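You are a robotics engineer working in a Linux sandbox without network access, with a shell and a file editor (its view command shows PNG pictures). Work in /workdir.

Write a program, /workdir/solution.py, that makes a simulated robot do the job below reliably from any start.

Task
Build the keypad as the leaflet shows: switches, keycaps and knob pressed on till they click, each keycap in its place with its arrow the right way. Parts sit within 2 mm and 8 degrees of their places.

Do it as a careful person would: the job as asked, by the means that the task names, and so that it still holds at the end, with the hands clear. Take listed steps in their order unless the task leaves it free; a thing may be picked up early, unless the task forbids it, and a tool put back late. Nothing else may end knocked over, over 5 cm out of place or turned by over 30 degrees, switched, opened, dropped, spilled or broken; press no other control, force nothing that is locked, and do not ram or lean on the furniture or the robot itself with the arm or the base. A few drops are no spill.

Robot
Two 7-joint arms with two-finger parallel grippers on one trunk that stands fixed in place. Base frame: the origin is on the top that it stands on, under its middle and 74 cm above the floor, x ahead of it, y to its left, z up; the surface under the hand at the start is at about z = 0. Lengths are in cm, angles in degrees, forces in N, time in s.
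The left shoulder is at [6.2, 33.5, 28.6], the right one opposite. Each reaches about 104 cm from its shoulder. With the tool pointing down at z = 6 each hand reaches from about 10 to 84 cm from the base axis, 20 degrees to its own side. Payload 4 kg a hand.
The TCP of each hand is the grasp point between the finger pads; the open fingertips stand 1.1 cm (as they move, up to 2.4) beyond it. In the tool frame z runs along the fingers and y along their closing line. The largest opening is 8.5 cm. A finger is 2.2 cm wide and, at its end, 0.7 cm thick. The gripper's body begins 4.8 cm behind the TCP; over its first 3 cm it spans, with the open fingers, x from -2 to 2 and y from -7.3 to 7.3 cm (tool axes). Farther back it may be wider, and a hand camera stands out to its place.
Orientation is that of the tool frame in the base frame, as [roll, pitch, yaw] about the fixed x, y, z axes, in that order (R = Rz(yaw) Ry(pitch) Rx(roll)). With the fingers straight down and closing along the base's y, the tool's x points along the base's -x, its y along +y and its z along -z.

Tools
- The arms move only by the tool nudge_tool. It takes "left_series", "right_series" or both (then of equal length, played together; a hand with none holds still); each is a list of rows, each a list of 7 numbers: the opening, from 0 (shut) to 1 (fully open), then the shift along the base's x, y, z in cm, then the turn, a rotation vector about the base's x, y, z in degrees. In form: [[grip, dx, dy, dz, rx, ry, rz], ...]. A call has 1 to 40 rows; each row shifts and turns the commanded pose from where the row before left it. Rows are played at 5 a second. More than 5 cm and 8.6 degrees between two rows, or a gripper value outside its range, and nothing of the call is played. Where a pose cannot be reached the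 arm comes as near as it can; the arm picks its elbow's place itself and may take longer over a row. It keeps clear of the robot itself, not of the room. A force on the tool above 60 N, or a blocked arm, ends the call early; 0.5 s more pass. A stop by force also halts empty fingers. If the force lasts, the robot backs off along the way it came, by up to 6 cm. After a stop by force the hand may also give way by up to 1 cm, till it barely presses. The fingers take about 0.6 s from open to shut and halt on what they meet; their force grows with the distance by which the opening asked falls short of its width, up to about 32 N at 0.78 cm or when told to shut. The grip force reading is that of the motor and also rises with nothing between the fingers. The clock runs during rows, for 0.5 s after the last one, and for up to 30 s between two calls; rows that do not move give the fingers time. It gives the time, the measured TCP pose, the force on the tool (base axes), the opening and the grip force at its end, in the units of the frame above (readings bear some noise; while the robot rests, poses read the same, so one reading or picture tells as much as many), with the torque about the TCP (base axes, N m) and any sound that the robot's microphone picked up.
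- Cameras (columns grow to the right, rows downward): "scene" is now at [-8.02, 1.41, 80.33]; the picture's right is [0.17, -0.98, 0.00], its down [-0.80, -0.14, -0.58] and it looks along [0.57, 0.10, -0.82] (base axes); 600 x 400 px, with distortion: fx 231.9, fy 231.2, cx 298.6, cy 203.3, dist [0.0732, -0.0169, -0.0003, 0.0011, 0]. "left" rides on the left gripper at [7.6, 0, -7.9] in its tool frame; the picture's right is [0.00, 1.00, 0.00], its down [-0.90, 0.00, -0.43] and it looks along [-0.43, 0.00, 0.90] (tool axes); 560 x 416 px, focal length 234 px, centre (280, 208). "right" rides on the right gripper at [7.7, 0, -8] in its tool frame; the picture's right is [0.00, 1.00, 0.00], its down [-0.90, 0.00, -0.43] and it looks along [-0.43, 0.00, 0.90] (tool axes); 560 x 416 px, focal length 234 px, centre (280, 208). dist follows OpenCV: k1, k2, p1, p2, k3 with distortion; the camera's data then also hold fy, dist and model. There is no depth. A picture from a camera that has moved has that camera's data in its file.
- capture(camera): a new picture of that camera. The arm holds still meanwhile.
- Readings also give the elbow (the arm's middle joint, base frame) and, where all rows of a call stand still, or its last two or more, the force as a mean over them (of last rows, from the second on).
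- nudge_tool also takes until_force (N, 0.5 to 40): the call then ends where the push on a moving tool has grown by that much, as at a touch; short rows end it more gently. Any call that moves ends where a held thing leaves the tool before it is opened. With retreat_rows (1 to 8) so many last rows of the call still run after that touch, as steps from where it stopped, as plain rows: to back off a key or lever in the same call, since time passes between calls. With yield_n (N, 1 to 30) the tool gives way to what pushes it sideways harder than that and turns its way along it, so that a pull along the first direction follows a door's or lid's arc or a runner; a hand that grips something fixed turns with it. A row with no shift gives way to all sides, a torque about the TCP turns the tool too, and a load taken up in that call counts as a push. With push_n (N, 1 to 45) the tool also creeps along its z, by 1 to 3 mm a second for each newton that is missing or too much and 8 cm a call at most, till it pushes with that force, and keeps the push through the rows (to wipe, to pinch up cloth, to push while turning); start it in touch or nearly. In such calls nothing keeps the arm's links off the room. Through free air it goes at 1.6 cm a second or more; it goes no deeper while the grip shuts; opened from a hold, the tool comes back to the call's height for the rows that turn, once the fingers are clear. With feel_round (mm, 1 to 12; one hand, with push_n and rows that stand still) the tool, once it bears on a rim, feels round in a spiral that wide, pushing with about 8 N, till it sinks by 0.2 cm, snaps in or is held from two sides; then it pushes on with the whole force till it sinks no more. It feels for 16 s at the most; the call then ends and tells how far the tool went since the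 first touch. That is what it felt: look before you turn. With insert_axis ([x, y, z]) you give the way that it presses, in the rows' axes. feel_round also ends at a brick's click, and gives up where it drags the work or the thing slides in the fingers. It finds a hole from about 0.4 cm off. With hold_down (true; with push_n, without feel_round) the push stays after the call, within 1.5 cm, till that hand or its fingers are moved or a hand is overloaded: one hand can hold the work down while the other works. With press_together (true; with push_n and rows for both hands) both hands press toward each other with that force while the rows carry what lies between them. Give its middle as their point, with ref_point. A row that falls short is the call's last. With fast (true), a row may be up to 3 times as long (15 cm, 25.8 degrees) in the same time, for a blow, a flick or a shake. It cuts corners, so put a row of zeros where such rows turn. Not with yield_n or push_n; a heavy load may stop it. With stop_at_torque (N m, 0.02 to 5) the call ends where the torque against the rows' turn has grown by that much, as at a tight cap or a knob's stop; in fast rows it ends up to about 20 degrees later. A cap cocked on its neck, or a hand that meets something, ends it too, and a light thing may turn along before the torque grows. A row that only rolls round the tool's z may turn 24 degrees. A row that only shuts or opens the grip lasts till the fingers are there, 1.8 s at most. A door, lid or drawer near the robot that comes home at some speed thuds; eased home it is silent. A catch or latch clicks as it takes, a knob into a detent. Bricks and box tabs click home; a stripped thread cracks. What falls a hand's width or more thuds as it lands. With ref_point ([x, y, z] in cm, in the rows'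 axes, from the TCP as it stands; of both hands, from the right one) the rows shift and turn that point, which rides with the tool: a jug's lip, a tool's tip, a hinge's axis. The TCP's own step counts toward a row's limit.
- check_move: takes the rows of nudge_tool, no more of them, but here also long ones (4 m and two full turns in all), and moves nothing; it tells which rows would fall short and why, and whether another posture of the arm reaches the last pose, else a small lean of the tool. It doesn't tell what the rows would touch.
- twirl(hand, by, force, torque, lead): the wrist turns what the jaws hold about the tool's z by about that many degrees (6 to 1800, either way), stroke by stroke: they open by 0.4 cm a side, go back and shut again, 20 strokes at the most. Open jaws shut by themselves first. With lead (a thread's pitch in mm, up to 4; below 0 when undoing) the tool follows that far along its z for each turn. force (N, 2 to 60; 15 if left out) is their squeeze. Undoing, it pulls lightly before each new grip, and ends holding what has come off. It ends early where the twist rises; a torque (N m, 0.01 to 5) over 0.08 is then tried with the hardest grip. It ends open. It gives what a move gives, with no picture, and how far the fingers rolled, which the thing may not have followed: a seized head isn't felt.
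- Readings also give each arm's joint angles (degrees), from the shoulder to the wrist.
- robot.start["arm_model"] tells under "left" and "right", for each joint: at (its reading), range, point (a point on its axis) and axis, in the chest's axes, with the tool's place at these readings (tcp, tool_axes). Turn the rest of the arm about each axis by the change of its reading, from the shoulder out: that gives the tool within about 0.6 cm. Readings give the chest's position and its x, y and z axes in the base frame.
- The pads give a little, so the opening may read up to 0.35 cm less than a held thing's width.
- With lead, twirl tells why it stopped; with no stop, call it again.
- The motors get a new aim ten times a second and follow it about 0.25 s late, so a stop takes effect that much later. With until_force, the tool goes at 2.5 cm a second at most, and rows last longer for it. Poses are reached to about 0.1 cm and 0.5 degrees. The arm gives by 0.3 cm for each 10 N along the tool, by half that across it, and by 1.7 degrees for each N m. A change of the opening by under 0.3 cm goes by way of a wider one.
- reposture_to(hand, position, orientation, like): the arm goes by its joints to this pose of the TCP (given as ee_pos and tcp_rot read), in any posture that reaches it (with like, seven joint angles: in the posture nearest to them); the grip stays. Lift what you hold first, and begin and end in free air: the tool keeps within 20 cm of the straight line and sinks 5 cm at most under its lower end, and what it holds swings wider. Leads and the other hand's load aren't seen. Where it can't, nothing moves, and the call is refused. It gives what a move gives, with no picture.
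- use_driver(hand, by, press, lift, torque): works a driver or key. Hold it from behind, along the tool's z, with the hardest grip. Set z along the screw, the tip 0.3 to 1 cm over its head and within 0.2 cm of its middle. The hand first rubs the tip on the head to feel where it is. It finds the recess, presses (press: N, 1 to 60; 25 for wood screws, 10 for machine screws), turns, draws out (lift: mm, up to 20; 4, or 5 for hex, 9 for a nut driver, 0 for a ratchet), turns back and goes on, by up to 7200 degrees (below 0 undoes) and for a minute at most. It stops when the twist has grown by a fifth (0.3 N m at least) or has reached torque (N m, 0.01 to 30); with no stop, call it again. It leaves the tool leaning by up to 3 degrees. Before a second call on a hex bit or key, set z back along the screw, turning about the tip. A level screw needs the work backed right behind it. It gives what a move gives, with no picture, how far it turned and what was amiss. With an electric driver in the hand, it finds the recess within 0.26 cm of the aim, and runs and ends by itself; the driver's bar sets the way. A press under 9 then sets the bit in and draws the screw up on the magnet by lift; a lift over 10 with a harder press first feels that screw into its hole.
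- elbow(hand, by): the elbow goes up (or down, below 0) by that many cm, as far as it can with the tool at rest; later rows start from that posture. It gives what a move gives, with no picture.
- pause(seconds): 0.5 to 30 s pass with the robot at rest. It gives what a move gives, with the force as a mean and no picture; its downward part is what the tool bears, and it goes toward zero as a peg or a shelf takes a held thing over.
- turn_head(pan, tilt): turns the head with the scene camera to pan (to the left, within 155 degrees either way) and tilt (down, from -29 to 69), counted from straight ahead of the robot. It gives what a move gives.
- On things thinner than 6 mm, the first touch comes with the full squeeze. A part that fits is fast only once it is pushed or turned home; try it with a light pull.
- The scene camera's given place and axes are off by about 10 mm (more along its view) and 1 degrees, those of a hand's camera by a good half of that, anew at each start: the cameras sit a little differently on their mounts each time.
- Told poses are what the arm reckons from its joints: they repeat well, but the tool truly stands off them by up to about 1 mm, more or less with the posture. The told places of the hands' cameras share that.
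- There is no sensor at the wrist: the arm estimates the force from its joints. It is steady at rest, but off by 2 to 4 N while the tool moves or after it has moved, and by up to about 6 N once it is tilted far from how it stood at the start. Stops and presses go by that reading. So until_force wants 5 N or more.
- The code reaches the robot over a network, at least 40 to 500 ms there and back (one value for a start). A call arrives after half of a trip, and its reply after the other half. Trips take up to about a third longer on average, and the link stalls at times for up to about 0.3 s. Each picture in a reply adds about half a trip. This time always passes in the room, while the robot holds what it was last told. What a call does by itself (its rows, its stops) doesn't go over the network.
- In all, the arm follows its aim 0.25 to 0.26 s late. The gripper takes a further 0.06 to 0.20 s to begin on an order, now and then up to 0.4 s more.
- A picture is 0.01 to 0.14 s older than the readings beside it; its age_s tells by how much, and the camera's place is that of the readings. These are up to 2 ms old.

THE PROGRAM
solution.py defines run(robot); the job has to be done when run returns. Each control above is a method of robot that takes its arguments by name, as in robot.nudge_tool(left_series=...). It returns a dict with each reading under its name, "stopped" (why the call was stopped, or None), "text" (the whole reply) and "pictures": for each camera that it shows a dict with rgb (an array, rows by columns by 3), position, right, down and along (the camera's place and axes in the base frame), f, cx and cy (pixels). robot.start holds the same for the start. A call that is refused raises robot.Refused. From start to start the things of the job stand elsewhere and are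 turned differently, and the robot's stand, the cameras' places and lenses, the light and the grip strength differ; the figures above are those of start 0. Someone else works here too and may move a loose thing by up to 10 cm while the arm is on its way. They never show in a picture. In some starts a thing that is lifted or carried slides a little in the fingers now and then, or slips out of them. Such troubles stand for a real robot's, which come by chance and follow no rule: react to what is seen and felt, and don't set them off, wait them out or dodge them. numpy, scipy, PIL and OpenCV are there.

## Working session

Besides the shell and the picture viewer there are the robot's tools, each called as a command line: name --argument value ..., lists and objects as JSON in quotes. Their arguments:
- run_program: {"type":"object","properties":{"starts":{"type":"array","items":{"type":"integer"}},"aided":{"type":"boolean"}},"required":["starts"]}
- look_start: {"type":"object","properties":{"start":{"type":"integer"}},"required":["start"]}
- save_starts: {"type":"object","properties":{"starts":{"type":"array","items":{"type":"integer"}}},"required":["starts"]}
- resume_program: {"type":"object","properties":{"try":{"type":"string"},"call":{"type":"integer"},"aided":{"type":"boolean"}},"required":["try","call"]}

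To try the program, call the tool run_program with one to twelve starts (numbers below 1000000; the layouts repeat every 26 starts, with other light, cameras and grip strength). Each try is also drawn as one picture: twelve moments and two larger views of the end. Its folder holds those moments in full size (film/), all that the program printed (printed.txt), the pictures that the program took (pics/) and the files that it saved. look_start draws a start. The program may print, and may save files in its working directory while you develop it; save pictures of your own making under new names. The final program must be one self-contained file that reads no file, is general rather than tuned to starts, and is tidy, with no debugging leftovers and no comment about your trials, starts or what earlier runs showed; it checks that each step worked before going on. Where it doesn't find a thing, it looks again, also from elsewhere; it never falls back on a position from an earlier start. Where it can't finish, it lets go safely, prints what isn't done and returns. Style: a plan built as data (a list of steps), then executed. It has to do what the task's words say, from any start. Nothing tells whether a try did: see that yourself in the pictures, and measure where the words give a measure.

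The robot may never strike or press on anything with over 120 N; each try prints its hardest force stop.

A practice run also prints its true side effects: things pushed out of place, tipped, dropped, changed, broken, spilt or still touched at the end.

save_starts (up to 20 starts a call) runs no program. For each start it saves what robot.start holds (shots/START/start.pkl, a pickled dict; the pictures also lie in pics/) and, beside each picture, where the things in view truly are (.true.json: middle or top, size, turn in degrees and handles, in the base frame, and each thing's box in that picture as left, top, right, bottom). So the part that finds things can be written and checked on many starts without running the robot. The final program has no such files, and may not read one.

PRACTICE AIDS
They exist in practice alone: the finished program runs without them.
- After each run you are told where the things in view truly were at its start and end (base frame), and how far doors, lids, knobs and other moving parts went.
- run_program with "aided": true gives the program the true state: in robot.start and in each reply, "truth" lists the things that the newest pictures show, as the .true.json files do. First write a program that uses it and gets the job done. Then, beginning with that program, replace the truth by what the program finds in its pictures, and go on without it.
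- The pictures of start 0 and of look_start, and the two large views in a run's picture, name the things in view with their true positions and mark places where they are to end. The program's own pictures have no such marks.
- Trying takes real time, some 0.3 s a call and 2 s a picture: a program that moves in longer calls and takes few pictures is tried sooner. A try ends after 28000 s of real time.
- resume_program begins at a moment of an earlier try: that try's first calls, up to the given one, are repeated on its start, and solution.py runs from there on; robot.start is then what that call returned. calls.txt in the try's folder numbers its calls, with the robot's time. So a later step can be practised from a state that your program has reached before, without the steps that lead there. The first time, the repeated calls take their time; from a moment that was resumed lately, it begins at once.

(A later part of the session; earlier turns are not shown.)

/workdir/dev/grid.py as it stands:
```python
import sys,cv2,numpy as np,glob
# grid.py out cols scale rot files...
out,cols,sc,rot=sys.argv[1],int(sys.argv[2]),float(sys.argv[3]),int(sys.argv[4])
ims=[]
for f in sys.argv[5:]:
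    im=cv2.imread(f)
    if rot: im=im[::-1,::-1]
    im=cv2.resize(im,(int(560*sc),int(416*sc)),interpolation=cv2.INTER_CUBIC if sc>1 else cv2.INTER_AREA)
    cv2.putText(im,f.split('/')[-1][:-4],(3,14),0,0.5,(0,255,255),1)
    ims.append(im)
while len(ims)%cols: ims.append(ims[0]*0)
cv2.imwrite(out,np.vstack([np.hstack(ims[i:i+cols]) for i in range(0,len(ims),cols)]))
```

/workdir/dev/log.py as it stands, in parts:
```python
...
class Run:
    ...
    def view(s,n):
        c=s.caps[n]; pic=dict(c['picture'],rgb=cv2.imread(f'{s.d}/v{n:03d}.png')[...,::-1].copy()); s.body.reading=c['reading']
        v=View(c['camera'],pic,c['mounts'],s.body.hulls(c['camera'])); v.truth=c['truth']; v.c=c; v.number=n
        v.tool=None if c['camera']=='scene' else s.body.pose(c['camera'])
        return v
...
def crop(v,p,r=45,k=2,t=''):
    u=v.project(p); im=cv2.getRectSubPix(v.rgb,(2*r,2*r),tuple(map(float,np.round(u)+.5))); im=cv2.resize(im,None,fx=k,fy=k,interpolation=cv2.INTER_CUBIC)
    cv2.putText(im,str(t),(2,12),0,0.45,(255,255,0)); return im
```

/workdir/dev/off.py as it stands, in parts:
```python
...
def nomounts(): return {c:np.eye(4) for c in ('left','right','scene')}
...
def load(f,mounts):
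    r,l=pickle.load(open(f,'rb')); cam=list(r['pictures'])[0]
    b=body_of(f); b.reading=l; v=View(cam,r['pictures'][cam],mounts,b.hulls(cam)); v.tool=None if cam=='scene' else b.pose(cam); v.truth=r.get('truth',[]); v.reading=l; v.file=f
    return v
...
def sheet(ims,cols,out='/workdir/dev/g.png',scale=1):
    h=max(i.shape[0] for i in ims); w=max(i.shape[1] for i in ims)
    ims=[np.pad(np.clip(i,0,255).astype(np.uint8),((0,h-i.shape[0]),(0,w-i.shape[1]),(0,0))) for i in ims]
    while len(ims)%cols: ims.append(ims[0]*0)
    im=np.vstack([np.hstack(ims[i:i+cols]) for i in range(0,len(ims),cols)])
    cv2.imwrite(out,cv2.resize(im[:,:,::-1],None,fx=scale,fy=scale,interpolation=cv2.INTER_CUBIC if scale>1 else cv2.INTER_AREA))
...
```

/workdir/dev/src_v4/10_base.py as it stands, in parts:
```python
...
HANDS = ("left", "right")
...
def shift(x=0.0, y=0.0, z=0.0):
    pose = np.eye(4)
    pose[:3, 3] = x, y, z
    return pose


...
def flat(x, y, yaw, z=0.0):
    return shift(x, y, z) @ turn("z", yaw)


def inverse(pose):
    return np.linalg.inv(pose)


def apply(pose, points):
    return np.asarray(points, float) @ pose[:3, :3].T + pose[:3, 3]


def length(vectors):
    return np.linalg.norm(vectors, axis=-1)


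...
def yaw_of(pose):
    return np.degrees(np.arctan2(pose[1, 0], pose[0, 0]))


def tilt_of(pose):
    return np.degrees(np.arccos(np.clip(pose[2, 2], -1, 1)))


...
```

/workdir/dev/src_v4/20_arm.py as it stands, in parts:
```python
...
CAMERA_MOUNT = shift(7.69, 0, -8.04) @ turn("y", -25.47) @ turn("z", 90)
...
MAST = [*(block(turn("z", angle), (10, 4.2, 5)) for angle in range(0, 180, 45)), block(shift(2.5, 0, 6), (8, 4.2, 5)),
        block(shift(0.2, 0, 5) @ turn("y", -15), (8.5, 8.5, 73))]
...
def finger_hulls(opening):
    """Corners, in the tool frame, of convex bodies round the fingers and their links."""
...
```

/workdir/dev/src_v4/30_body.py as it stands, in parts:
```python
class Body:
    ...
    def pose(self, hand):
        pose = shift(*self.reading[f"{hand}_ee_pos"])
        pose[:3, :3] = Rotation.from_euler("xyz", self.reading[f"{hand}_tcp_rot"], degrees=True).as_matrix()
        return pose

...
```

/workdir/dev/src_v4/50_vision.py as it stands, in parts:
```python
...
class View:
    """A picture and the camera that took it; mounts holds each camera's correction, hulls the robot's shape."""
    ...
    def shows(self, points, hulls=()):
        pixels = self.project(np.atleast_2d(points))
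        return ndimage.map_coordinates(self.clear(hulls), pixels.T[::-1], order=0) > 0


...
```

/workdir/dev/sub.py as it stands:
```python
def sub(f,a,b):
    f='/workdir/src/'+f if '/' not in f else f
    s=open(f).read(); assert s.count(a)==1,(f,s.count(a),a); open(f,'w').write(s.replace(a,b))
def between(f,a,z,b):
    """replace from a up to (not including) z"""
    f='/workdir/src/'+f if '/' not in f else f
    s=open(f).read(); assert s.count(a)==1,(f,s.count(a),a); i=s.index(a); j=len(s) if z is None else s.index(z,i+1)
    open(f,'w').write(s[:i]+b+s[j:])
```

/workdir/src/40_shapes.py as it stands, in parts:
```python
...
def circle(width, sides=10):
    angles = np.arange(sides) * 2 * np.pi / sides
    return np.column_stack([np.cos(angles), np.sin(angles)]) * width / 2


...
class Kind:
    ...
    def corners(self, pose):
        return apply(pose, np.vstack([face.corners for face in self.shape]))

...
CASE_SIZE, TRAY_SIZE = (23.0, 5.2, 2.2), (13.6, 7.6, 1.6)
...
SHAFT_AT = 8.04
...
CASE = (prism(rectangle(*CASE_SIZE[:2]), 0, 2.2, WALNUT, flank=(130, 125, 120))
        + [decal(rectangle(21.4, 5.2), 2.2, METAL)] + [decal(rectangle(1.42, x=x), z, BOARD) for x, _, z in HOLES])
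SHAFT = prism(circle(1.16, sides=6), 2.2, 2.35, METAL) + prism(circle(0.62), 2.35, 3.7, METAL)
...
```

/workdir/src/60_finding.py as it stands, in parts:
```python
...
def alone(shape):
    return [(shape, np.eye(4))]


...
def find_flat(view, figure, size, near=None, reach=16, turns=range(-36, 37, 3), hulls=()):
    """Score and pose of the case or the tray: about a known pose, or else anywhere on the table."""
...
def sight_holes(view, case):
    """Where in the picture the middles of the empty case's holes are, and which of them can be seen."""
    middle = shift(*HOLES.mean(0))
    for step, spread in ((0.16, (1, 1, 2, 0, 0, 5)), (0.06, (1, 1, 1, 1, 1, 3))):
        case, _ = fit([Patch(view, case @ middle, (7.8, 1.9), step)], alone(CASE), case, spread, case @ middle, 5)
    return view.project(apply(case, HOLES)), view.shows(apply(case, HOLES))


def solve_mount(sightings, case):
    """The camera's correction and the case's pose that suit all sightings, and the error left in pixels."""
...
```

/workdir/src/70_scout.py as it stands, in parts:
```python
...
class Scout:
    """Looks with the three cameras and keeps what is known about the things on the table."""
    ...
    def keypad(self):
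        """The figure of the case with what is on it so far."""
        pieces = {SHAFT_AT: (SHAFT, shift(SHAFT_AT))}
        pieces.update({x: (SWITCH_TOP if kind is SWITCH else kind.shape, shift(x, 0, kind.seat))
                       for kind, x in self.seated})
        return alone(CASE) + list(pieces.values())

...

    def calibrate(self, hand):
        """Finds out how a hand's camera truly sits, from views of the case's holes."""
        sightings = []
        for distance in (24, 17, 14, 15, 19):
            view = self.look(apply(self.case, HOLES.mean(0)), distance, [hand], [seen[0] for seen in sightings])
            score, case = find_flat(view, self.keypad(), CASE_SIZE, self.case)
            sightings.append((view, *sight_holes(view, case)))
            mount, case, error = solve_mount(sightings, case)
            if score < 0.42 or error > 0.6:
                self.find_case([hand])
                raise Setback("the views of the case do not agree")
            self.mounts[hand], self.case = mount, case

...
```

View /tmp/g.png

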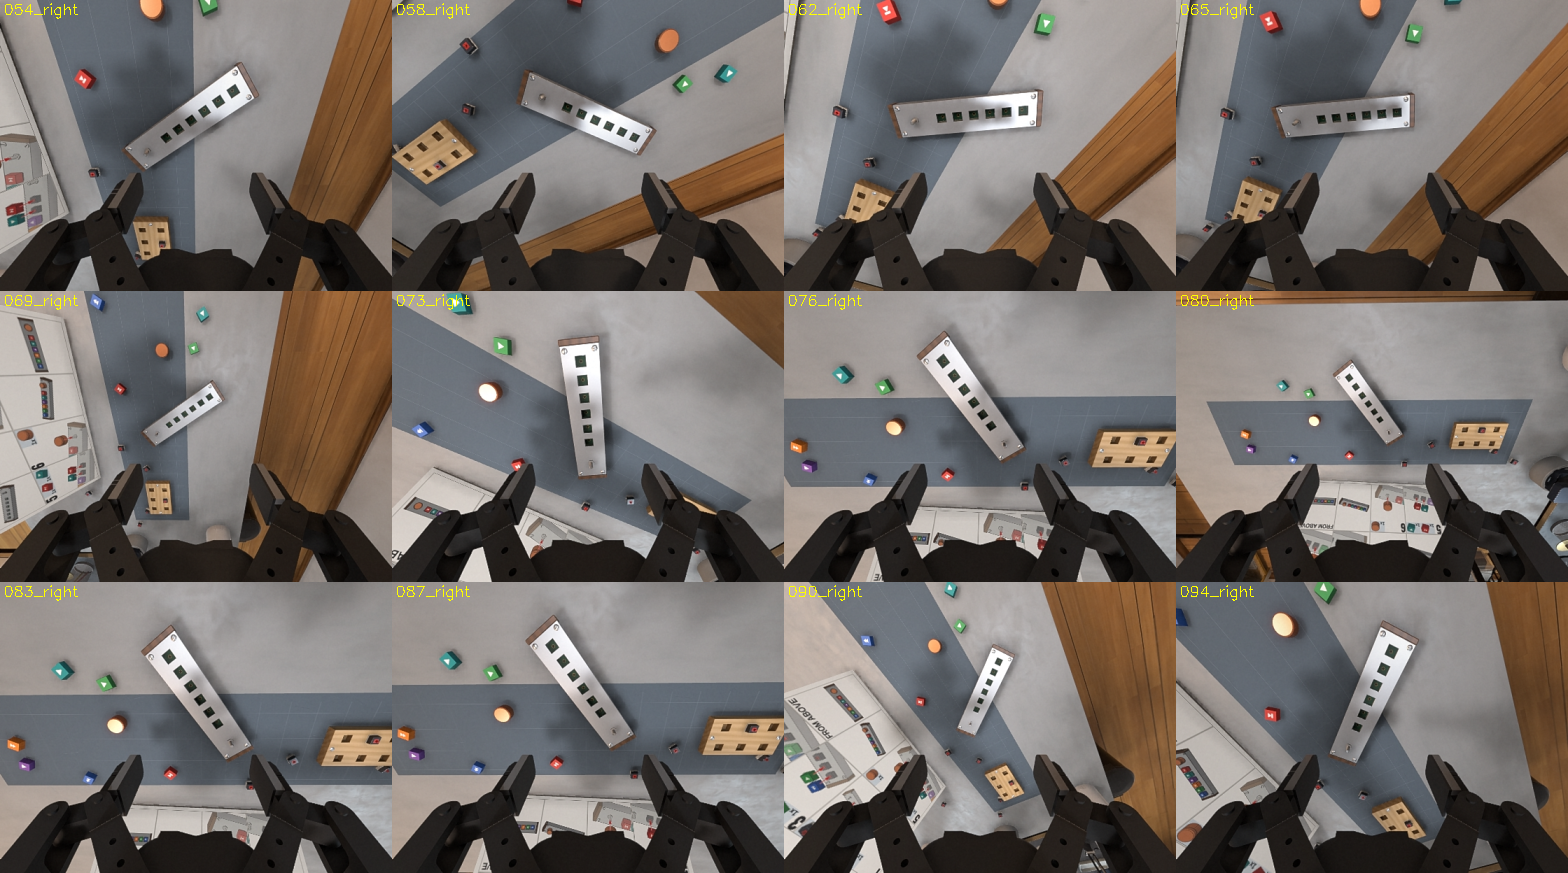

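```bash
cd /workdir && cat > dev/clean.py <<'E'
exec(open('/workdir/dev/log.py').read())
def pic(f,mounts,opening=8.5):
    """View from a clean run's picture"""
    p=json.load(open(f[:-4]+'.json')); p['rgb']=cv2.imread(f)[...,::-1].copy(); cam=f[:-4].split('_')[-1]
    v=View(cam,p,mounts,[b.corners() for b in MAST]); v.name=f.split('/')[-1][:-4]
    if cam!='scene':
        v.tool=v.told@inverse(CAMERA_MOUNT); v.hulls=v.hulls+[apply(v.tool,h) for h in finger_hulls(opening)]
    return v
def pics(d,cam='*'): return sorted(glob.glob(f'/workdir/runs/{d}/pics/*_{cam}.png'),key=lambda f:int(f.split('/')[-1].split('_')[0]))
def calib(d,case,verbose=False):
    m=nomounts()
    for hand in HANDS:
        S=[]
        for f in pics(d,hand)[3:8]:
            v=pic(f,m); score,c=find_flat(v,alone(CASE)+[(SHAFT,shift(SHAFT_AT))],CASE_SIZE,case)
            S.append((v,*sight_holes(v,c))); m[hand],case,e=solve_mount(S,c)
            if verbose: print(v.name,round(score,2),c[:2,3],round(yaw_of(c)),'->',case[:2,3],round(yaw_of(case),1),round(e,2),m[hand][:3,3],Rotation.from_matrix(m[hand][:3,:3]).as_rotvec(degrees=True))
    return m,case
E
cat > dev/t50.py <<'E'
exec(open('/workdir/dev/clean.py').read())
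case=flat(54.2,-20.6,125)
m,_=calib('021_start107',case,True)
ims=[]
for f in pics('021_start107','right')[3:]:
    v=pic(f,nomounts()); score,c=find_flat(v,alone(CASE)+[(SHAFT,shift(SHAFT_AT))],CASE_SIZE,case)
    px,seen=sight_holes(v,c); mm,cc,e=solve_mount([(v,px,seen)],c)
    print(v.name,round(score,2),c[:2,3],round(yaw_of(c)),round(e,2))
    im=cv2.resize(v.rgb,None,fx=2,fy=2)
    for u in px: cv2.circle(im,tuple(np.round((u+.5)*2-.5).astype(int).tolist()),2,(255,0,0),-1)
    ims.append(im[80:560,300:800])
sheet(ims[:6],3)
E
python dev/t50.py
```

```text
025_left 0.7 [ 53.852 -20.948] 125 -> [ 54.033 -20.98 ] 125.3 0.08 [-0.001  0.111 -1.144] [-0.088 -0.024 -0.002]
029_left 0.72 [ 54.513 -20.18 ] 125 -> [ 54.147 -20.503] 125.1 0.08 [-0.277  0.289 -1.176] [-0.511 -0.173  0.145]
033_left 0.76 [ 54.147 -20.503] 125 -> [ 54.17 -20.5 ] 124.7 0.1 [-0.233  0.266 -1.137] [-0.553 -0.35   0.464]
037_left 0.84 [ 54.17 -20.5 ] 125 -> [ 54.18  -20.507] 124.6 0.13 [-0.254  0.279 -1.116] [-0.517 -0.335  0.652]
041_left 0.79 [ 54.18  -20.507] 125 -> [ 54.173 -20.512] 124.7 0.13 [-0.259  0.283 -1.123] [-0.51  -0.29   0.533]
054_right 0.38 [ 56.413 -24.512] 125 -> [ 55.474 -24.076] 125.9 0.26 [-0.013  0.952 -2.009] [-1.356 -1.369 -0.64 ]
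058_right 0.81 [ 52.868 -21.656] 126 -> [ 52.161 -25.289] 125.9 0.32 [ 0.95   3.481 -0.773] [-2.549 -0.821 -0.551]
062_right 0.27 [ 52.684 -21.453] 126 -> [ 50.235 -23.278] 118.5 9.66 [ 6.765 19.047 13.557] [ 44.186 -20.029  -4.5  ]
065_right 0.55 [ 49.435 -22.158] 118 -> [ 50.076 -22.941] 115.2 9.11 [ 4.286 19.822 15.011] [ 48.684 -16.529  -0.025]
069_right 0.63 [ 62.138 -15.885] 121 -> [ 51.667 -23.731] 113.3 9.52 [-4.532  7.276  3.565] [ 9.113  8.18  14.567]
054_right 0.37 [ 56.44 -24.44] 125 0.26
058_right 0.42 [ 55.228 -22.656] 125 0.19
062_right 0.37 [ 56.44 -24.6 ] 125 0.19
065_right 0.37 [ 56.771 -24.885] 125 0.23
069_right 0.64 [ 53.939 -20.861] 125 0.19
073_right 0.34 [ 56.6  -23.96] 125 0.2
076_right 0.4 [ 56.769 -23.854] 125 0.23
080_right 0.64 [ 53.939 -19.816] 125 0.18
083_right 0.34 [ 56.76 -23.8 ] 128 0.2
087_right 0.41 [ 56.765 -23.849] 125 0.24
090_right 0.64 [ 53.678 -20.339] 125 0.18
094_right 0.34 [ 56.44 -24.12] 125 0.21
097_right 0.4 [ 56.769 -23.854] 125 0.27
101_right 0.63 [ 53.678 -20.078] 125 0.18
104_right 0.34 [ 56.6  -23.96] 125 0.19
107_right 0.39 [ 56.421 -23.846] 125 0.23
111_right 0.64 [ 53.677 -20.339] 125 0.18
114_right 0.37 [ 52.92 -18.04] 125 0.19
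118_right 0.41 [ 54.2   -19.914] 125 0.19
122_right 0.34 [ 56.6  -24.12] 125 0.23
125_right 0.39 [ 56.77  -24.712] 125 0.23
129_right 0.65 [ 53.938 -20.862] 125 0.19
```

View /workdir/dev/g.png

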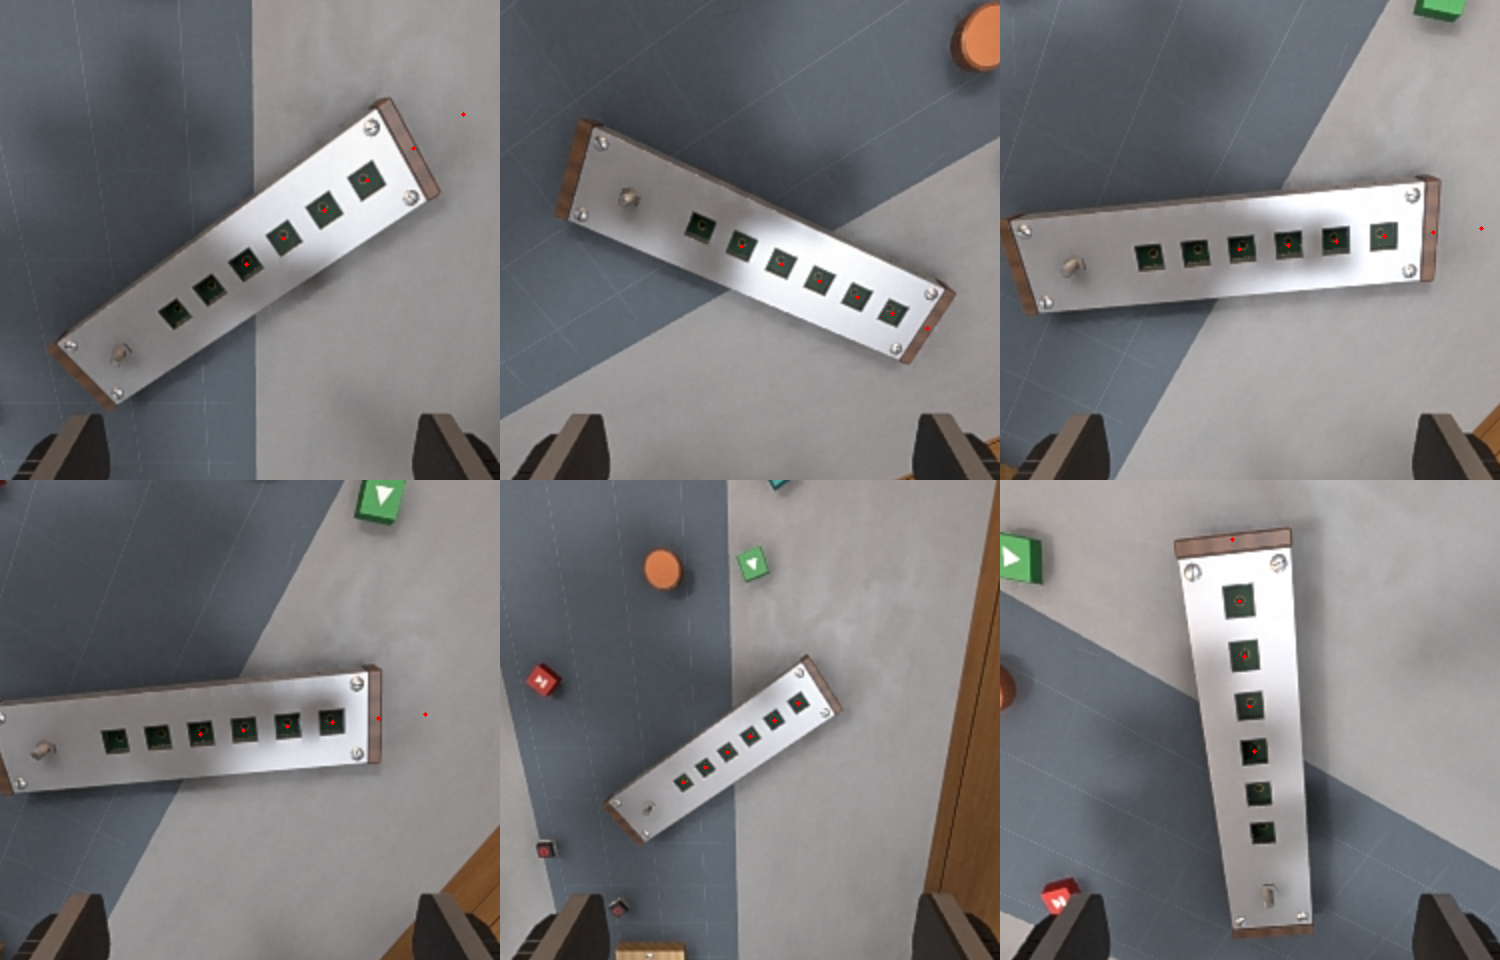

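```bash
cd /workdir && python - <<'E'
exec(open('dev/sub.py').read())
sub('70_scout.py','''    def calibrate(self, hand):
''','''    def fathom(self, view):
        """Shifts a camera along its line of view till the case has the right size in its picture."""
        def score(depth):
            self.mounts[view.camera] = shift(z=depth)
            return find_flat(view, self.keypad(), CASE_SIZE, self.case)[0]

        self.mounts[view.camera] = shift(z=max(range(-4, 5), key=score))

    def calibrate(self, hand):
''')
sub('70_scout.py','''            score, case = find_flat(view, self.keypad(), CASE_SIZE, self.case)
            sightings.append(''','''            if not sightings:
                self.fathom(view)
            score, case = find_flat(view, self.keypad(), CASE_SIZE, self.case)
            sightings.append(''')
sub('/workdir/dev/clean.py','''            v=pic(f,m); score''','''            v=pic(f,m)
            if not S:
                sc=Scout(None); sc.mounts=m; sc.case=case; sc.fathom(v)
            score''')
E
cat > dev/t51.py <<'E'
exec(open('/workdir/dev/clean.py').read())
M={}
for s,c in {107:(54.2,-20.6,125),108:(40.6,13.6,30),111:(43.4,-13.9,102),114:(39.8,1.7,146)}.items():
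    M[s]=calib(f'021_start{s}',flat(*c),s==107); print(s,{k:v[:3,3] for k,v in M[s][0].items()})
pickle.dump(M,open('dev/m021.pkl','wb'))
m=M[111][0]; ims=[]
for f in pics('021_start111'):
    n=int(f.split('/')[-1].split('_')[0])
    v=pic(f,m,3.5); p=np.array([31.3,10.6,0.6])
    if n>560 and v.shows(p)[0] and length(v.pose[:3,3]-p)<40: ims.append(crop(v,p,30,3,v.name+' %.0f'%length(v.pose[:3,3]-p)))
sheet(ims[:32],8)
E
python dev/t51.py; ls runs/021_start111/pics/*.png | xargs -n1 basename | sort -n | tr '\n' ' ' | sed 's/.png//g' | cut -c800-2000
```

```text
025_left 0.87 [ 54.019 -21.142] 125 -> [ 54.028 -20.977] 125.3 0.08 [-0.001  0.108 -1.119] [-0.09  -0.023 -0.002]
029_left 0.72 [ 54.508 -20.177] 125 -> [ 54.143 -20.499] 125.0 0.08 [-0.303  0.254 -1.155] [-0.59  -0.12   0.217]
033_left 0.76 [ 54.143 -20.499] 125 -> [ 54.168 -20.499] 124.7 0.08 [-0.231  0.274 -1.146] [-0.534 -0.346  0.43 ]
037_left 0.84 [ 54.168 -20.499] 125 -> [ 54.179 -20.508] 124.6 0.13 [-0.253  0.28  -1.114] [-0.508 -0.332  0.642]
041_left 0.79 [ 54.179 -20.508] 125 -> [ 54.173 -20.512] 124.7 0.14 [-0.258  0.284 -1.121] [-0.505 -0.292  0.539]
054_right 0.83 [ 54.351 -20.69 ] 125 -> [ 52.842 -20.575] 125.6 0.19 [-0.015  1.131 -2.385] [-0.493 -0.224 -0.103]
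058_right 0.86 [ 53.409 -21.709] 126 -> [ 54.192 -20.618] 125.5 0.16 [ 0.002  0.079 -2.95 ] [-0.124 -0.173 -0.077]
062_right 0.82 [ 54.192 -20.618] 126 -> [ 54.205 -20.634] 125.4 0.15 [ 0.061 -0.098 -2.964] [-0.498 -0.288  0.078]
065_right 0.83 [ 54.205 -20.634] 125 -> [ 54.214 -20.636] 125.0 0.14 [ 0.083  0.005 -2.957] [-0.278 -0.381  0.419]
069_right 0.87 [ 54.214 -20.636] 125 -> [ 54.21  -20.627] 125.0 0.13 [ 0.018  0.123 -2.949] [-0.016 -0.258  0.395]
107 {'left': array([-0.258,  0.284, -1.121]), 'right': array([ 0.018,  0.123, -2.949]), 'scene': array([0., 0., 0.])}
108 {'left': array([ 0.246,  1.056, -0.234]), 'right': array([ 0.192, -0.095, -0.443]), 'scene': array([0., 0., 0.])}
111 {'left': array([-0.118,  0.368, -0.787]), 'right': array([-0.206, -0.439,  0.936]), 'scene': array([0., 0., 0.])}
114 {'left': array([-0.66 , -0.289,  0.144]), 'right': array([-0.004, -0.353, -0.976]), 'scene': array([0., 0., 0.])}
4_right 500_scene 505_left 508_left 513_left 516_left 527_right 531_right 537_right 541_right 545_right 549_right 552_right 560_right 564_right 568_right 572_right 575_right 579_right 582_right 587_right 590_right 593_right 599_scene 604_left 607_left 612_left 615_left 625_right 630_right 636_right 640_right 644_right 648_right 651_right 658_right 662_right 666_right 670_right 673_right 677_right 680_right 684_right 687_right 690_right 696_scene 701_left 704_left 709_left 712_left 722_right 726_right 733_right 737_right 741_right 745_right 748_right 755_right 759_right 763_right 766_right 769_right 773_right 777_right 781_right 784_right 787_right 793_scene 798_left 801_left 806_left 809_left 819_right 823_right 829_right 834_right 838_right 842_right 845_right 852_right 856_right 860_right 863_right 866_right 870_right 873_right 877_right 880_right 884_right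 890_scene 896_right 899_right 905_right 908_right 911_right 915_right 921_right 925_right 929_right 934_right 937_right 944_right 948_right 952_right 955_right 958_right 962_right 965_right 969_right 972_right 975_right 981_scene 986_left 989_left 994_left 997_left 1007_right 1011_right 1017_right 1021_right 1025_right 1029_rig
```

View /workdir/dev/g.png

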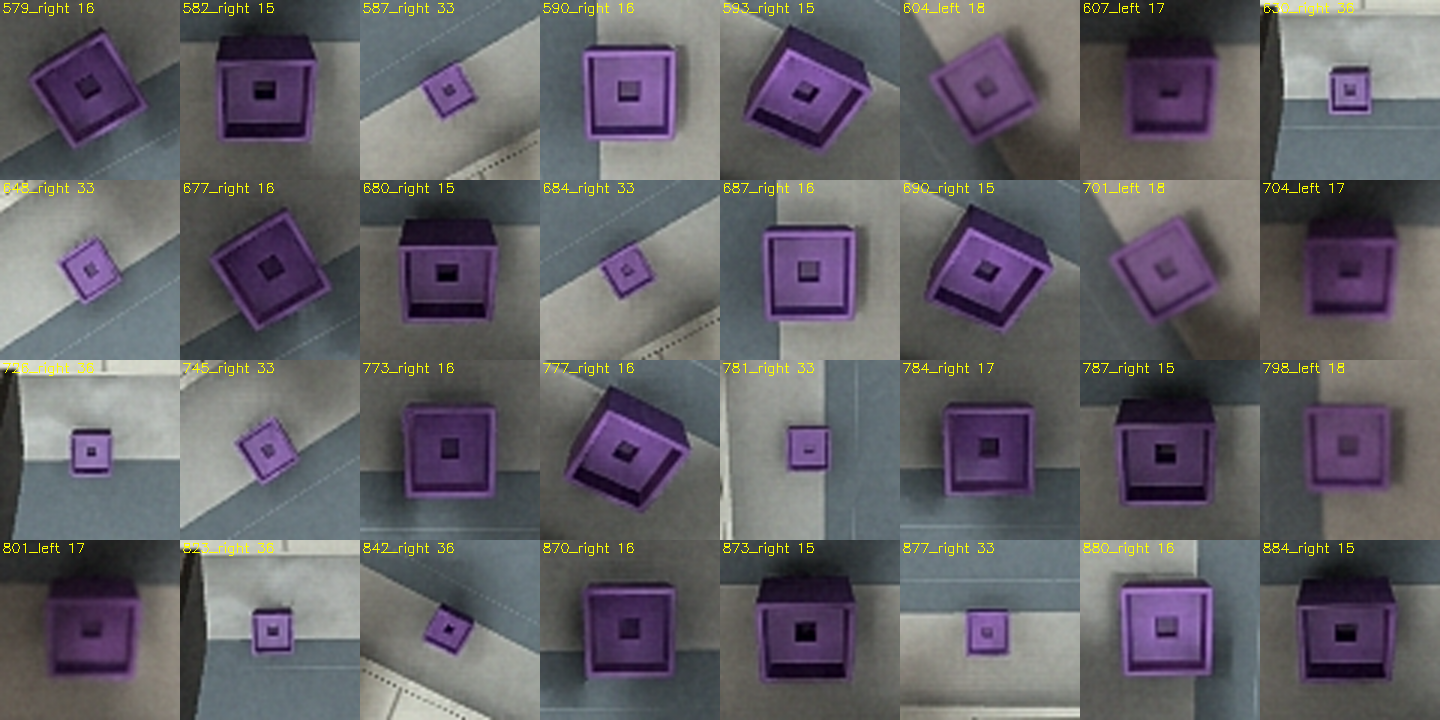

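```bash
cd /workdir && cat > dev/t52.py <<'E'
exec(open('/workdir/dev/clean.py').read())
M=pickle.load(open('dev/m021.pkl','rb')); s=int(sys.argv[1]); a,b=map(int,sys.argv[2:4]); m=M[s][0]; ims=[]
for f in pics(f'021_start{s}'):
    n=int(f.split('/')[-1].split('_')[0])
    if a<=n<=b and 'scene' not in f:
        v=pic(f,m,3.5); im=v.rgb[110:330,180:380].copy()
        cv2.putText(im,v.name[:6]+' %.0f,%.0f,%.0f t%.0f'%(*v.tool[:3,3],180-tilt_of(v.tool)),(2,12),0,0.42,(255,255,0)); ims.append(im)
print(len(ims)); sheet(ims[:56],8)
E
ls runs/021_start114/pics/*.png | xargs -n1 basename | sort -n | tr '\n' ' ' | sed 's/.png//g;s/_right/r/g;s/_left/l/g'; python dev/t52.py 114 440 900
```

```text
000l 000r 000_scene 002l 004r 014l 015r 017_scene 024l 028l 032l 036l 040l 053r 057r 061r 065r 069r 075r 079r 084_scene 090r 093r 097r 101r 105r 111r 117r 123r 136r 140r 145r 151r 157r 170r 173r 179r 184r 190r 206r 209r 215r 220r 228r 241r 245r 250r 255r 262r 276r 281r 284r 289r 294r 301r 315r 318r 323r 328r 335r 339r 345r 356r 359r 364r 370r 378r 381r 385r 389r 392r 397r 403r 419r 422r 428r 433r 448r 452r 457r 461r 464r 469r 475r 490r 493r 498r 504r 520r 523r 528r 534r 549r 552r 557r 562r 565r 570r 575r 592r 595r 600r 605r 620r 624r 629r 634r 650r 653r 659r 664r 680r 683r 688r 694r 713r 716r 721r 726r 743r 746r 751r 755r 758r 764r 769r 784r 787r 792r 796r 799r 805r 810r 818r 821r 824r 827r 830r 833r 837r 842_scene 847r 850r 856r 859r 863r 867r 873r 878r 883r 888r 892r 895r 898r 902r 905r 76
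```

View /workdir/dev/g.png

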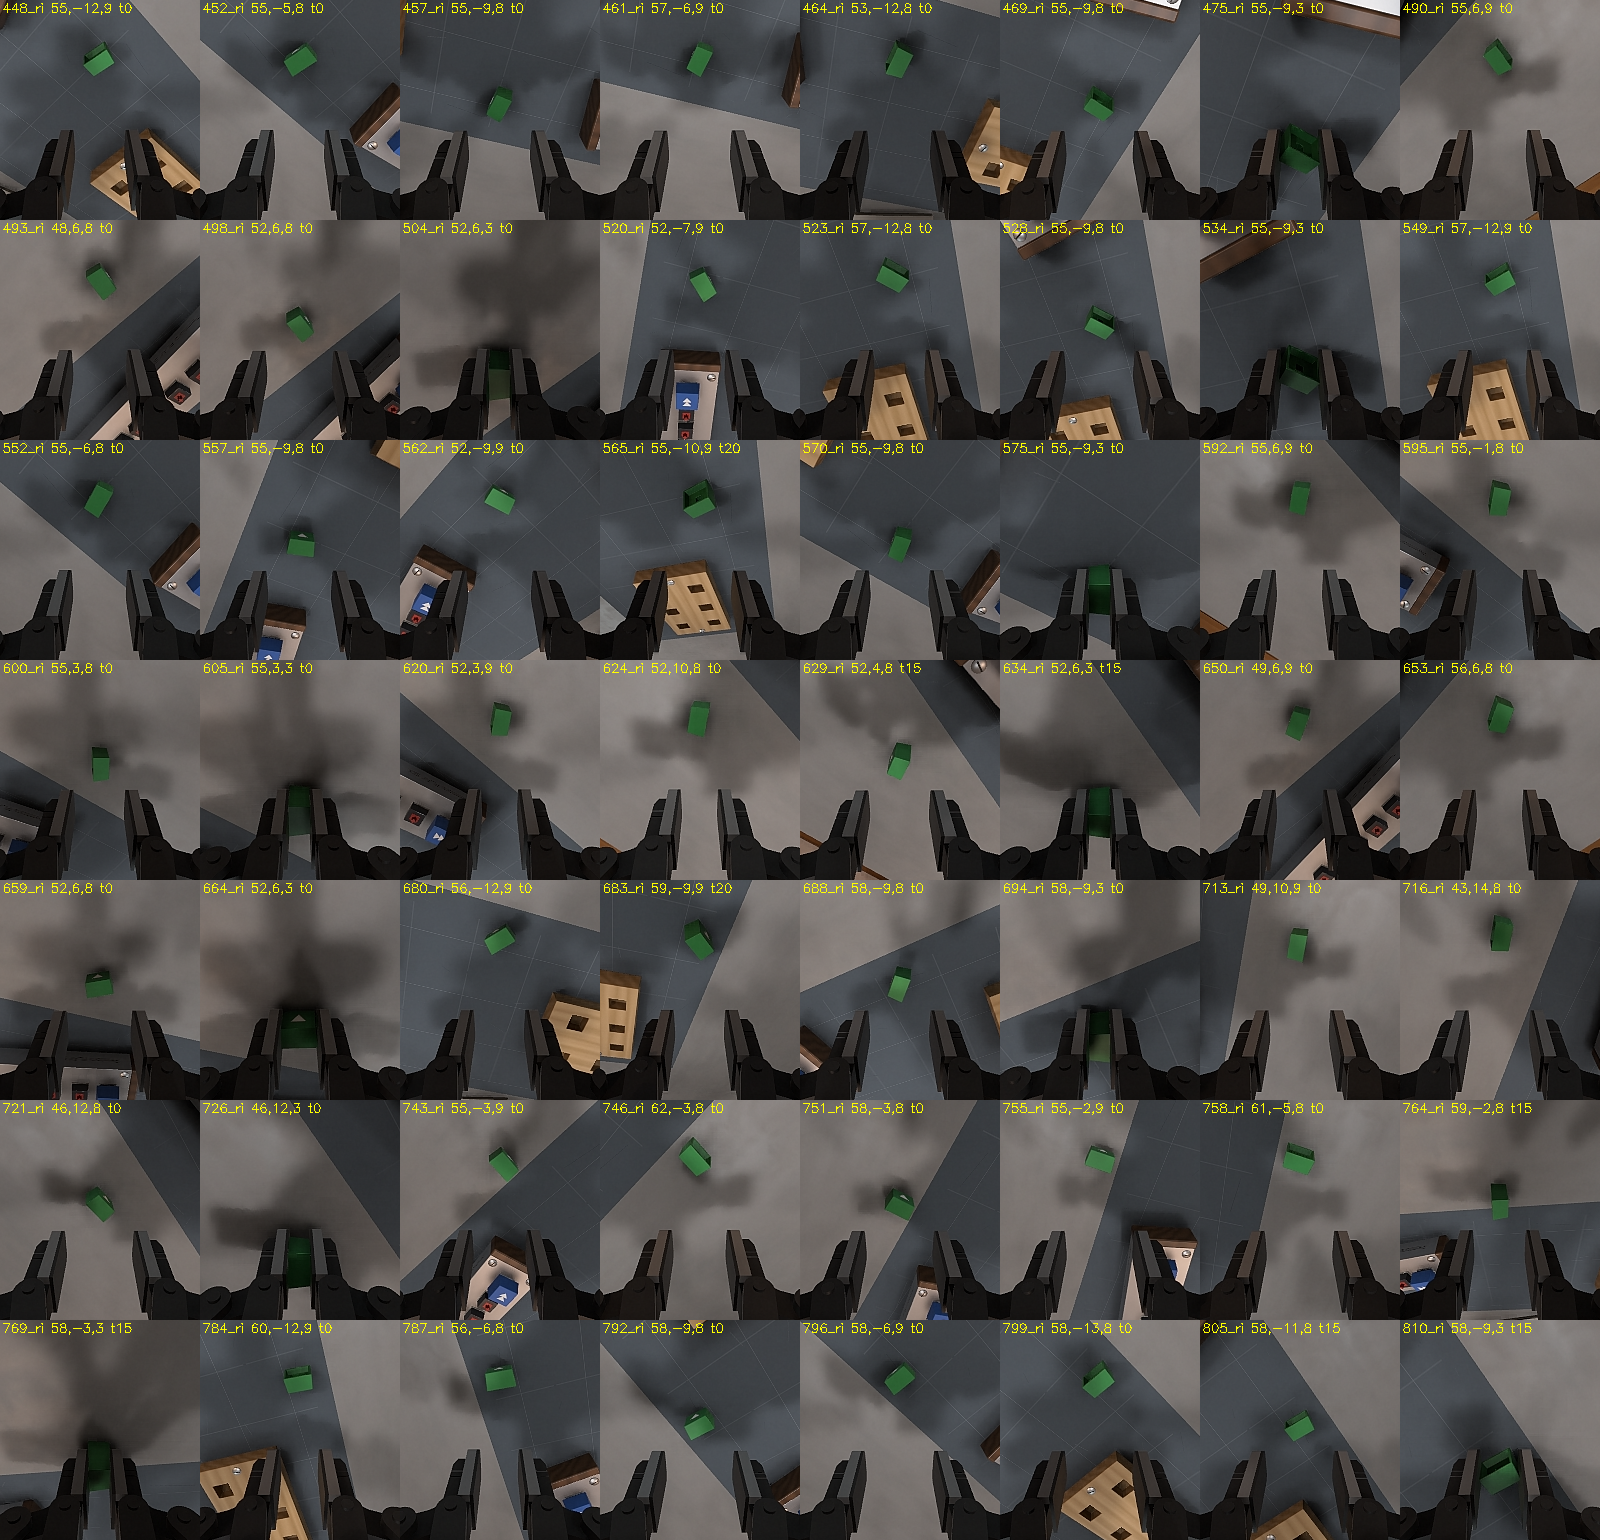

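```bash
cd /workdir; ls runs/021_start108/pics/*.png | xargs -n1 basename | sort -n | tr '\n' ' ' | sed 's/.png//g;s/_right/r/g;s/_left/l/g' | cut -c330-900; python dev/t52.py 108 600 720
```

```text
 357r 363r 368r 373r 377r 384r 394r 398r 406r 411r 418r 422r 428r 439r 443r 448r 453r 459r 463r 470r 480r 483r 489r 494r 499r 503r 509r 521r 526r 531r 542r 545r 548r 553_scene 558l 561l 564l 568l 571l 575l 578l 581l 585l 591l 594l 598l 603_scene 608l 611l 614l 619l 623l 627l 630l 633l 636l 642l 648_scene 653l 656l 659l 664l 668l 672l 675l 678l 681l 686l 692_scene 697l 700l 703l 708l 712l 716l 719l 722l 725l 729l 736_scene 741l 744l 747l 752l 756l 760l 763l 766l 769l 774l 781_scene 786l 789l 792l 796l 799l 803l 806l 809l 812l 817l 823_scene 828l 831l 834l 839l 843l 
27
```

View /workdir/dev/g.png

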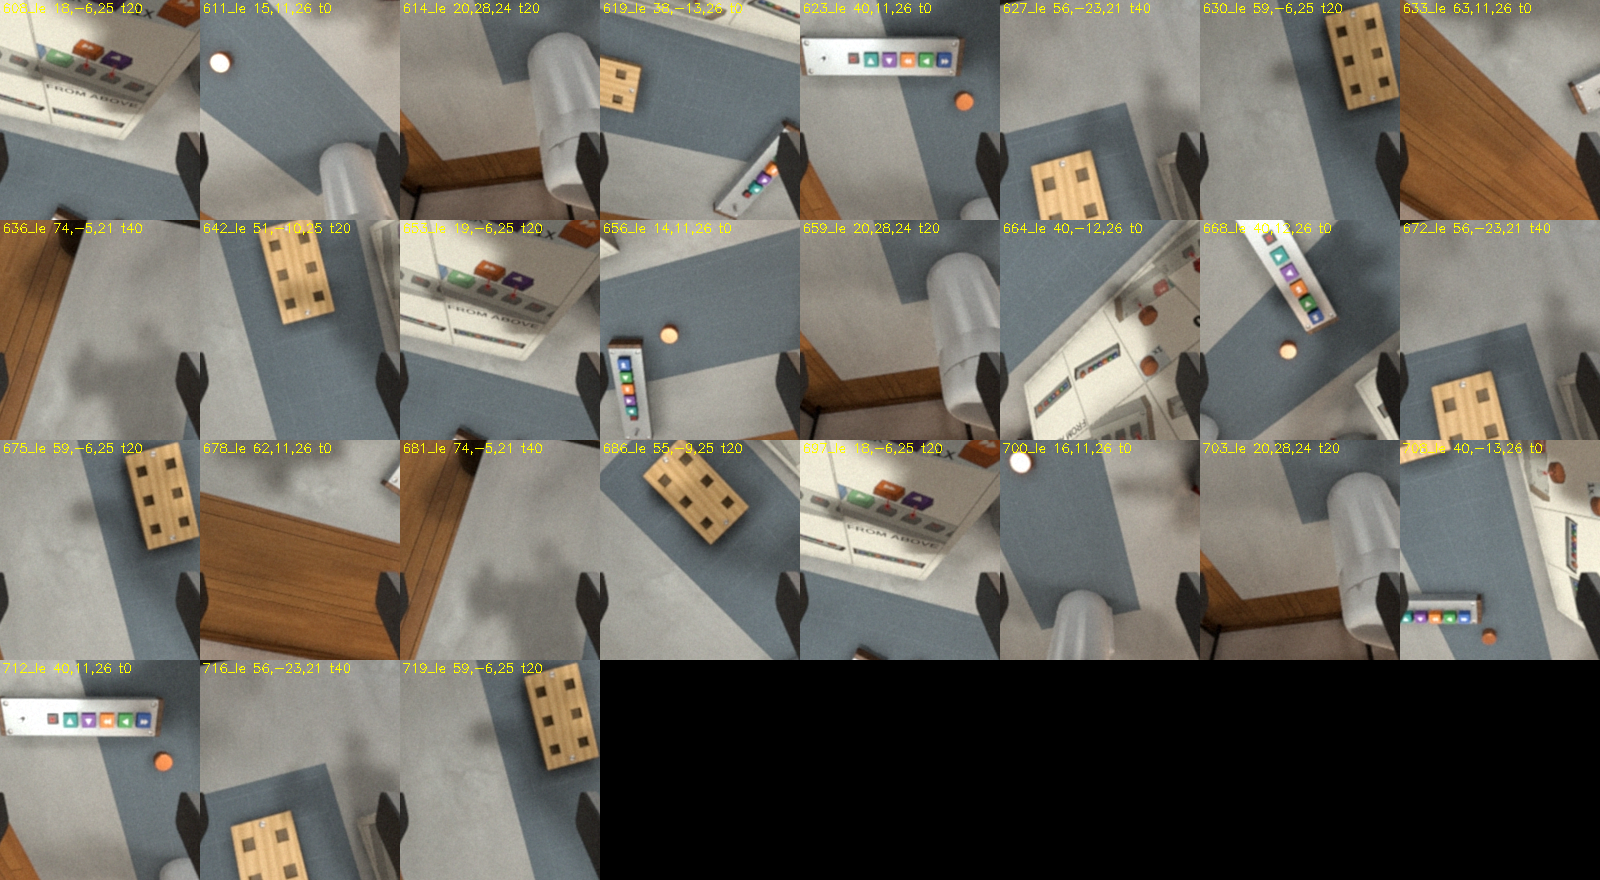

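```bash
cd /workdir/runs/021_start108/pics && python /workdir/dev/grid.py /tmp/g.png 3 0.9 0 521_right.png 526_right.png 531_right.png 542_right.png 545_right.png 548_right.png 553_scene.png 561_left.png 700_left.png
```

```text
(no output)
```

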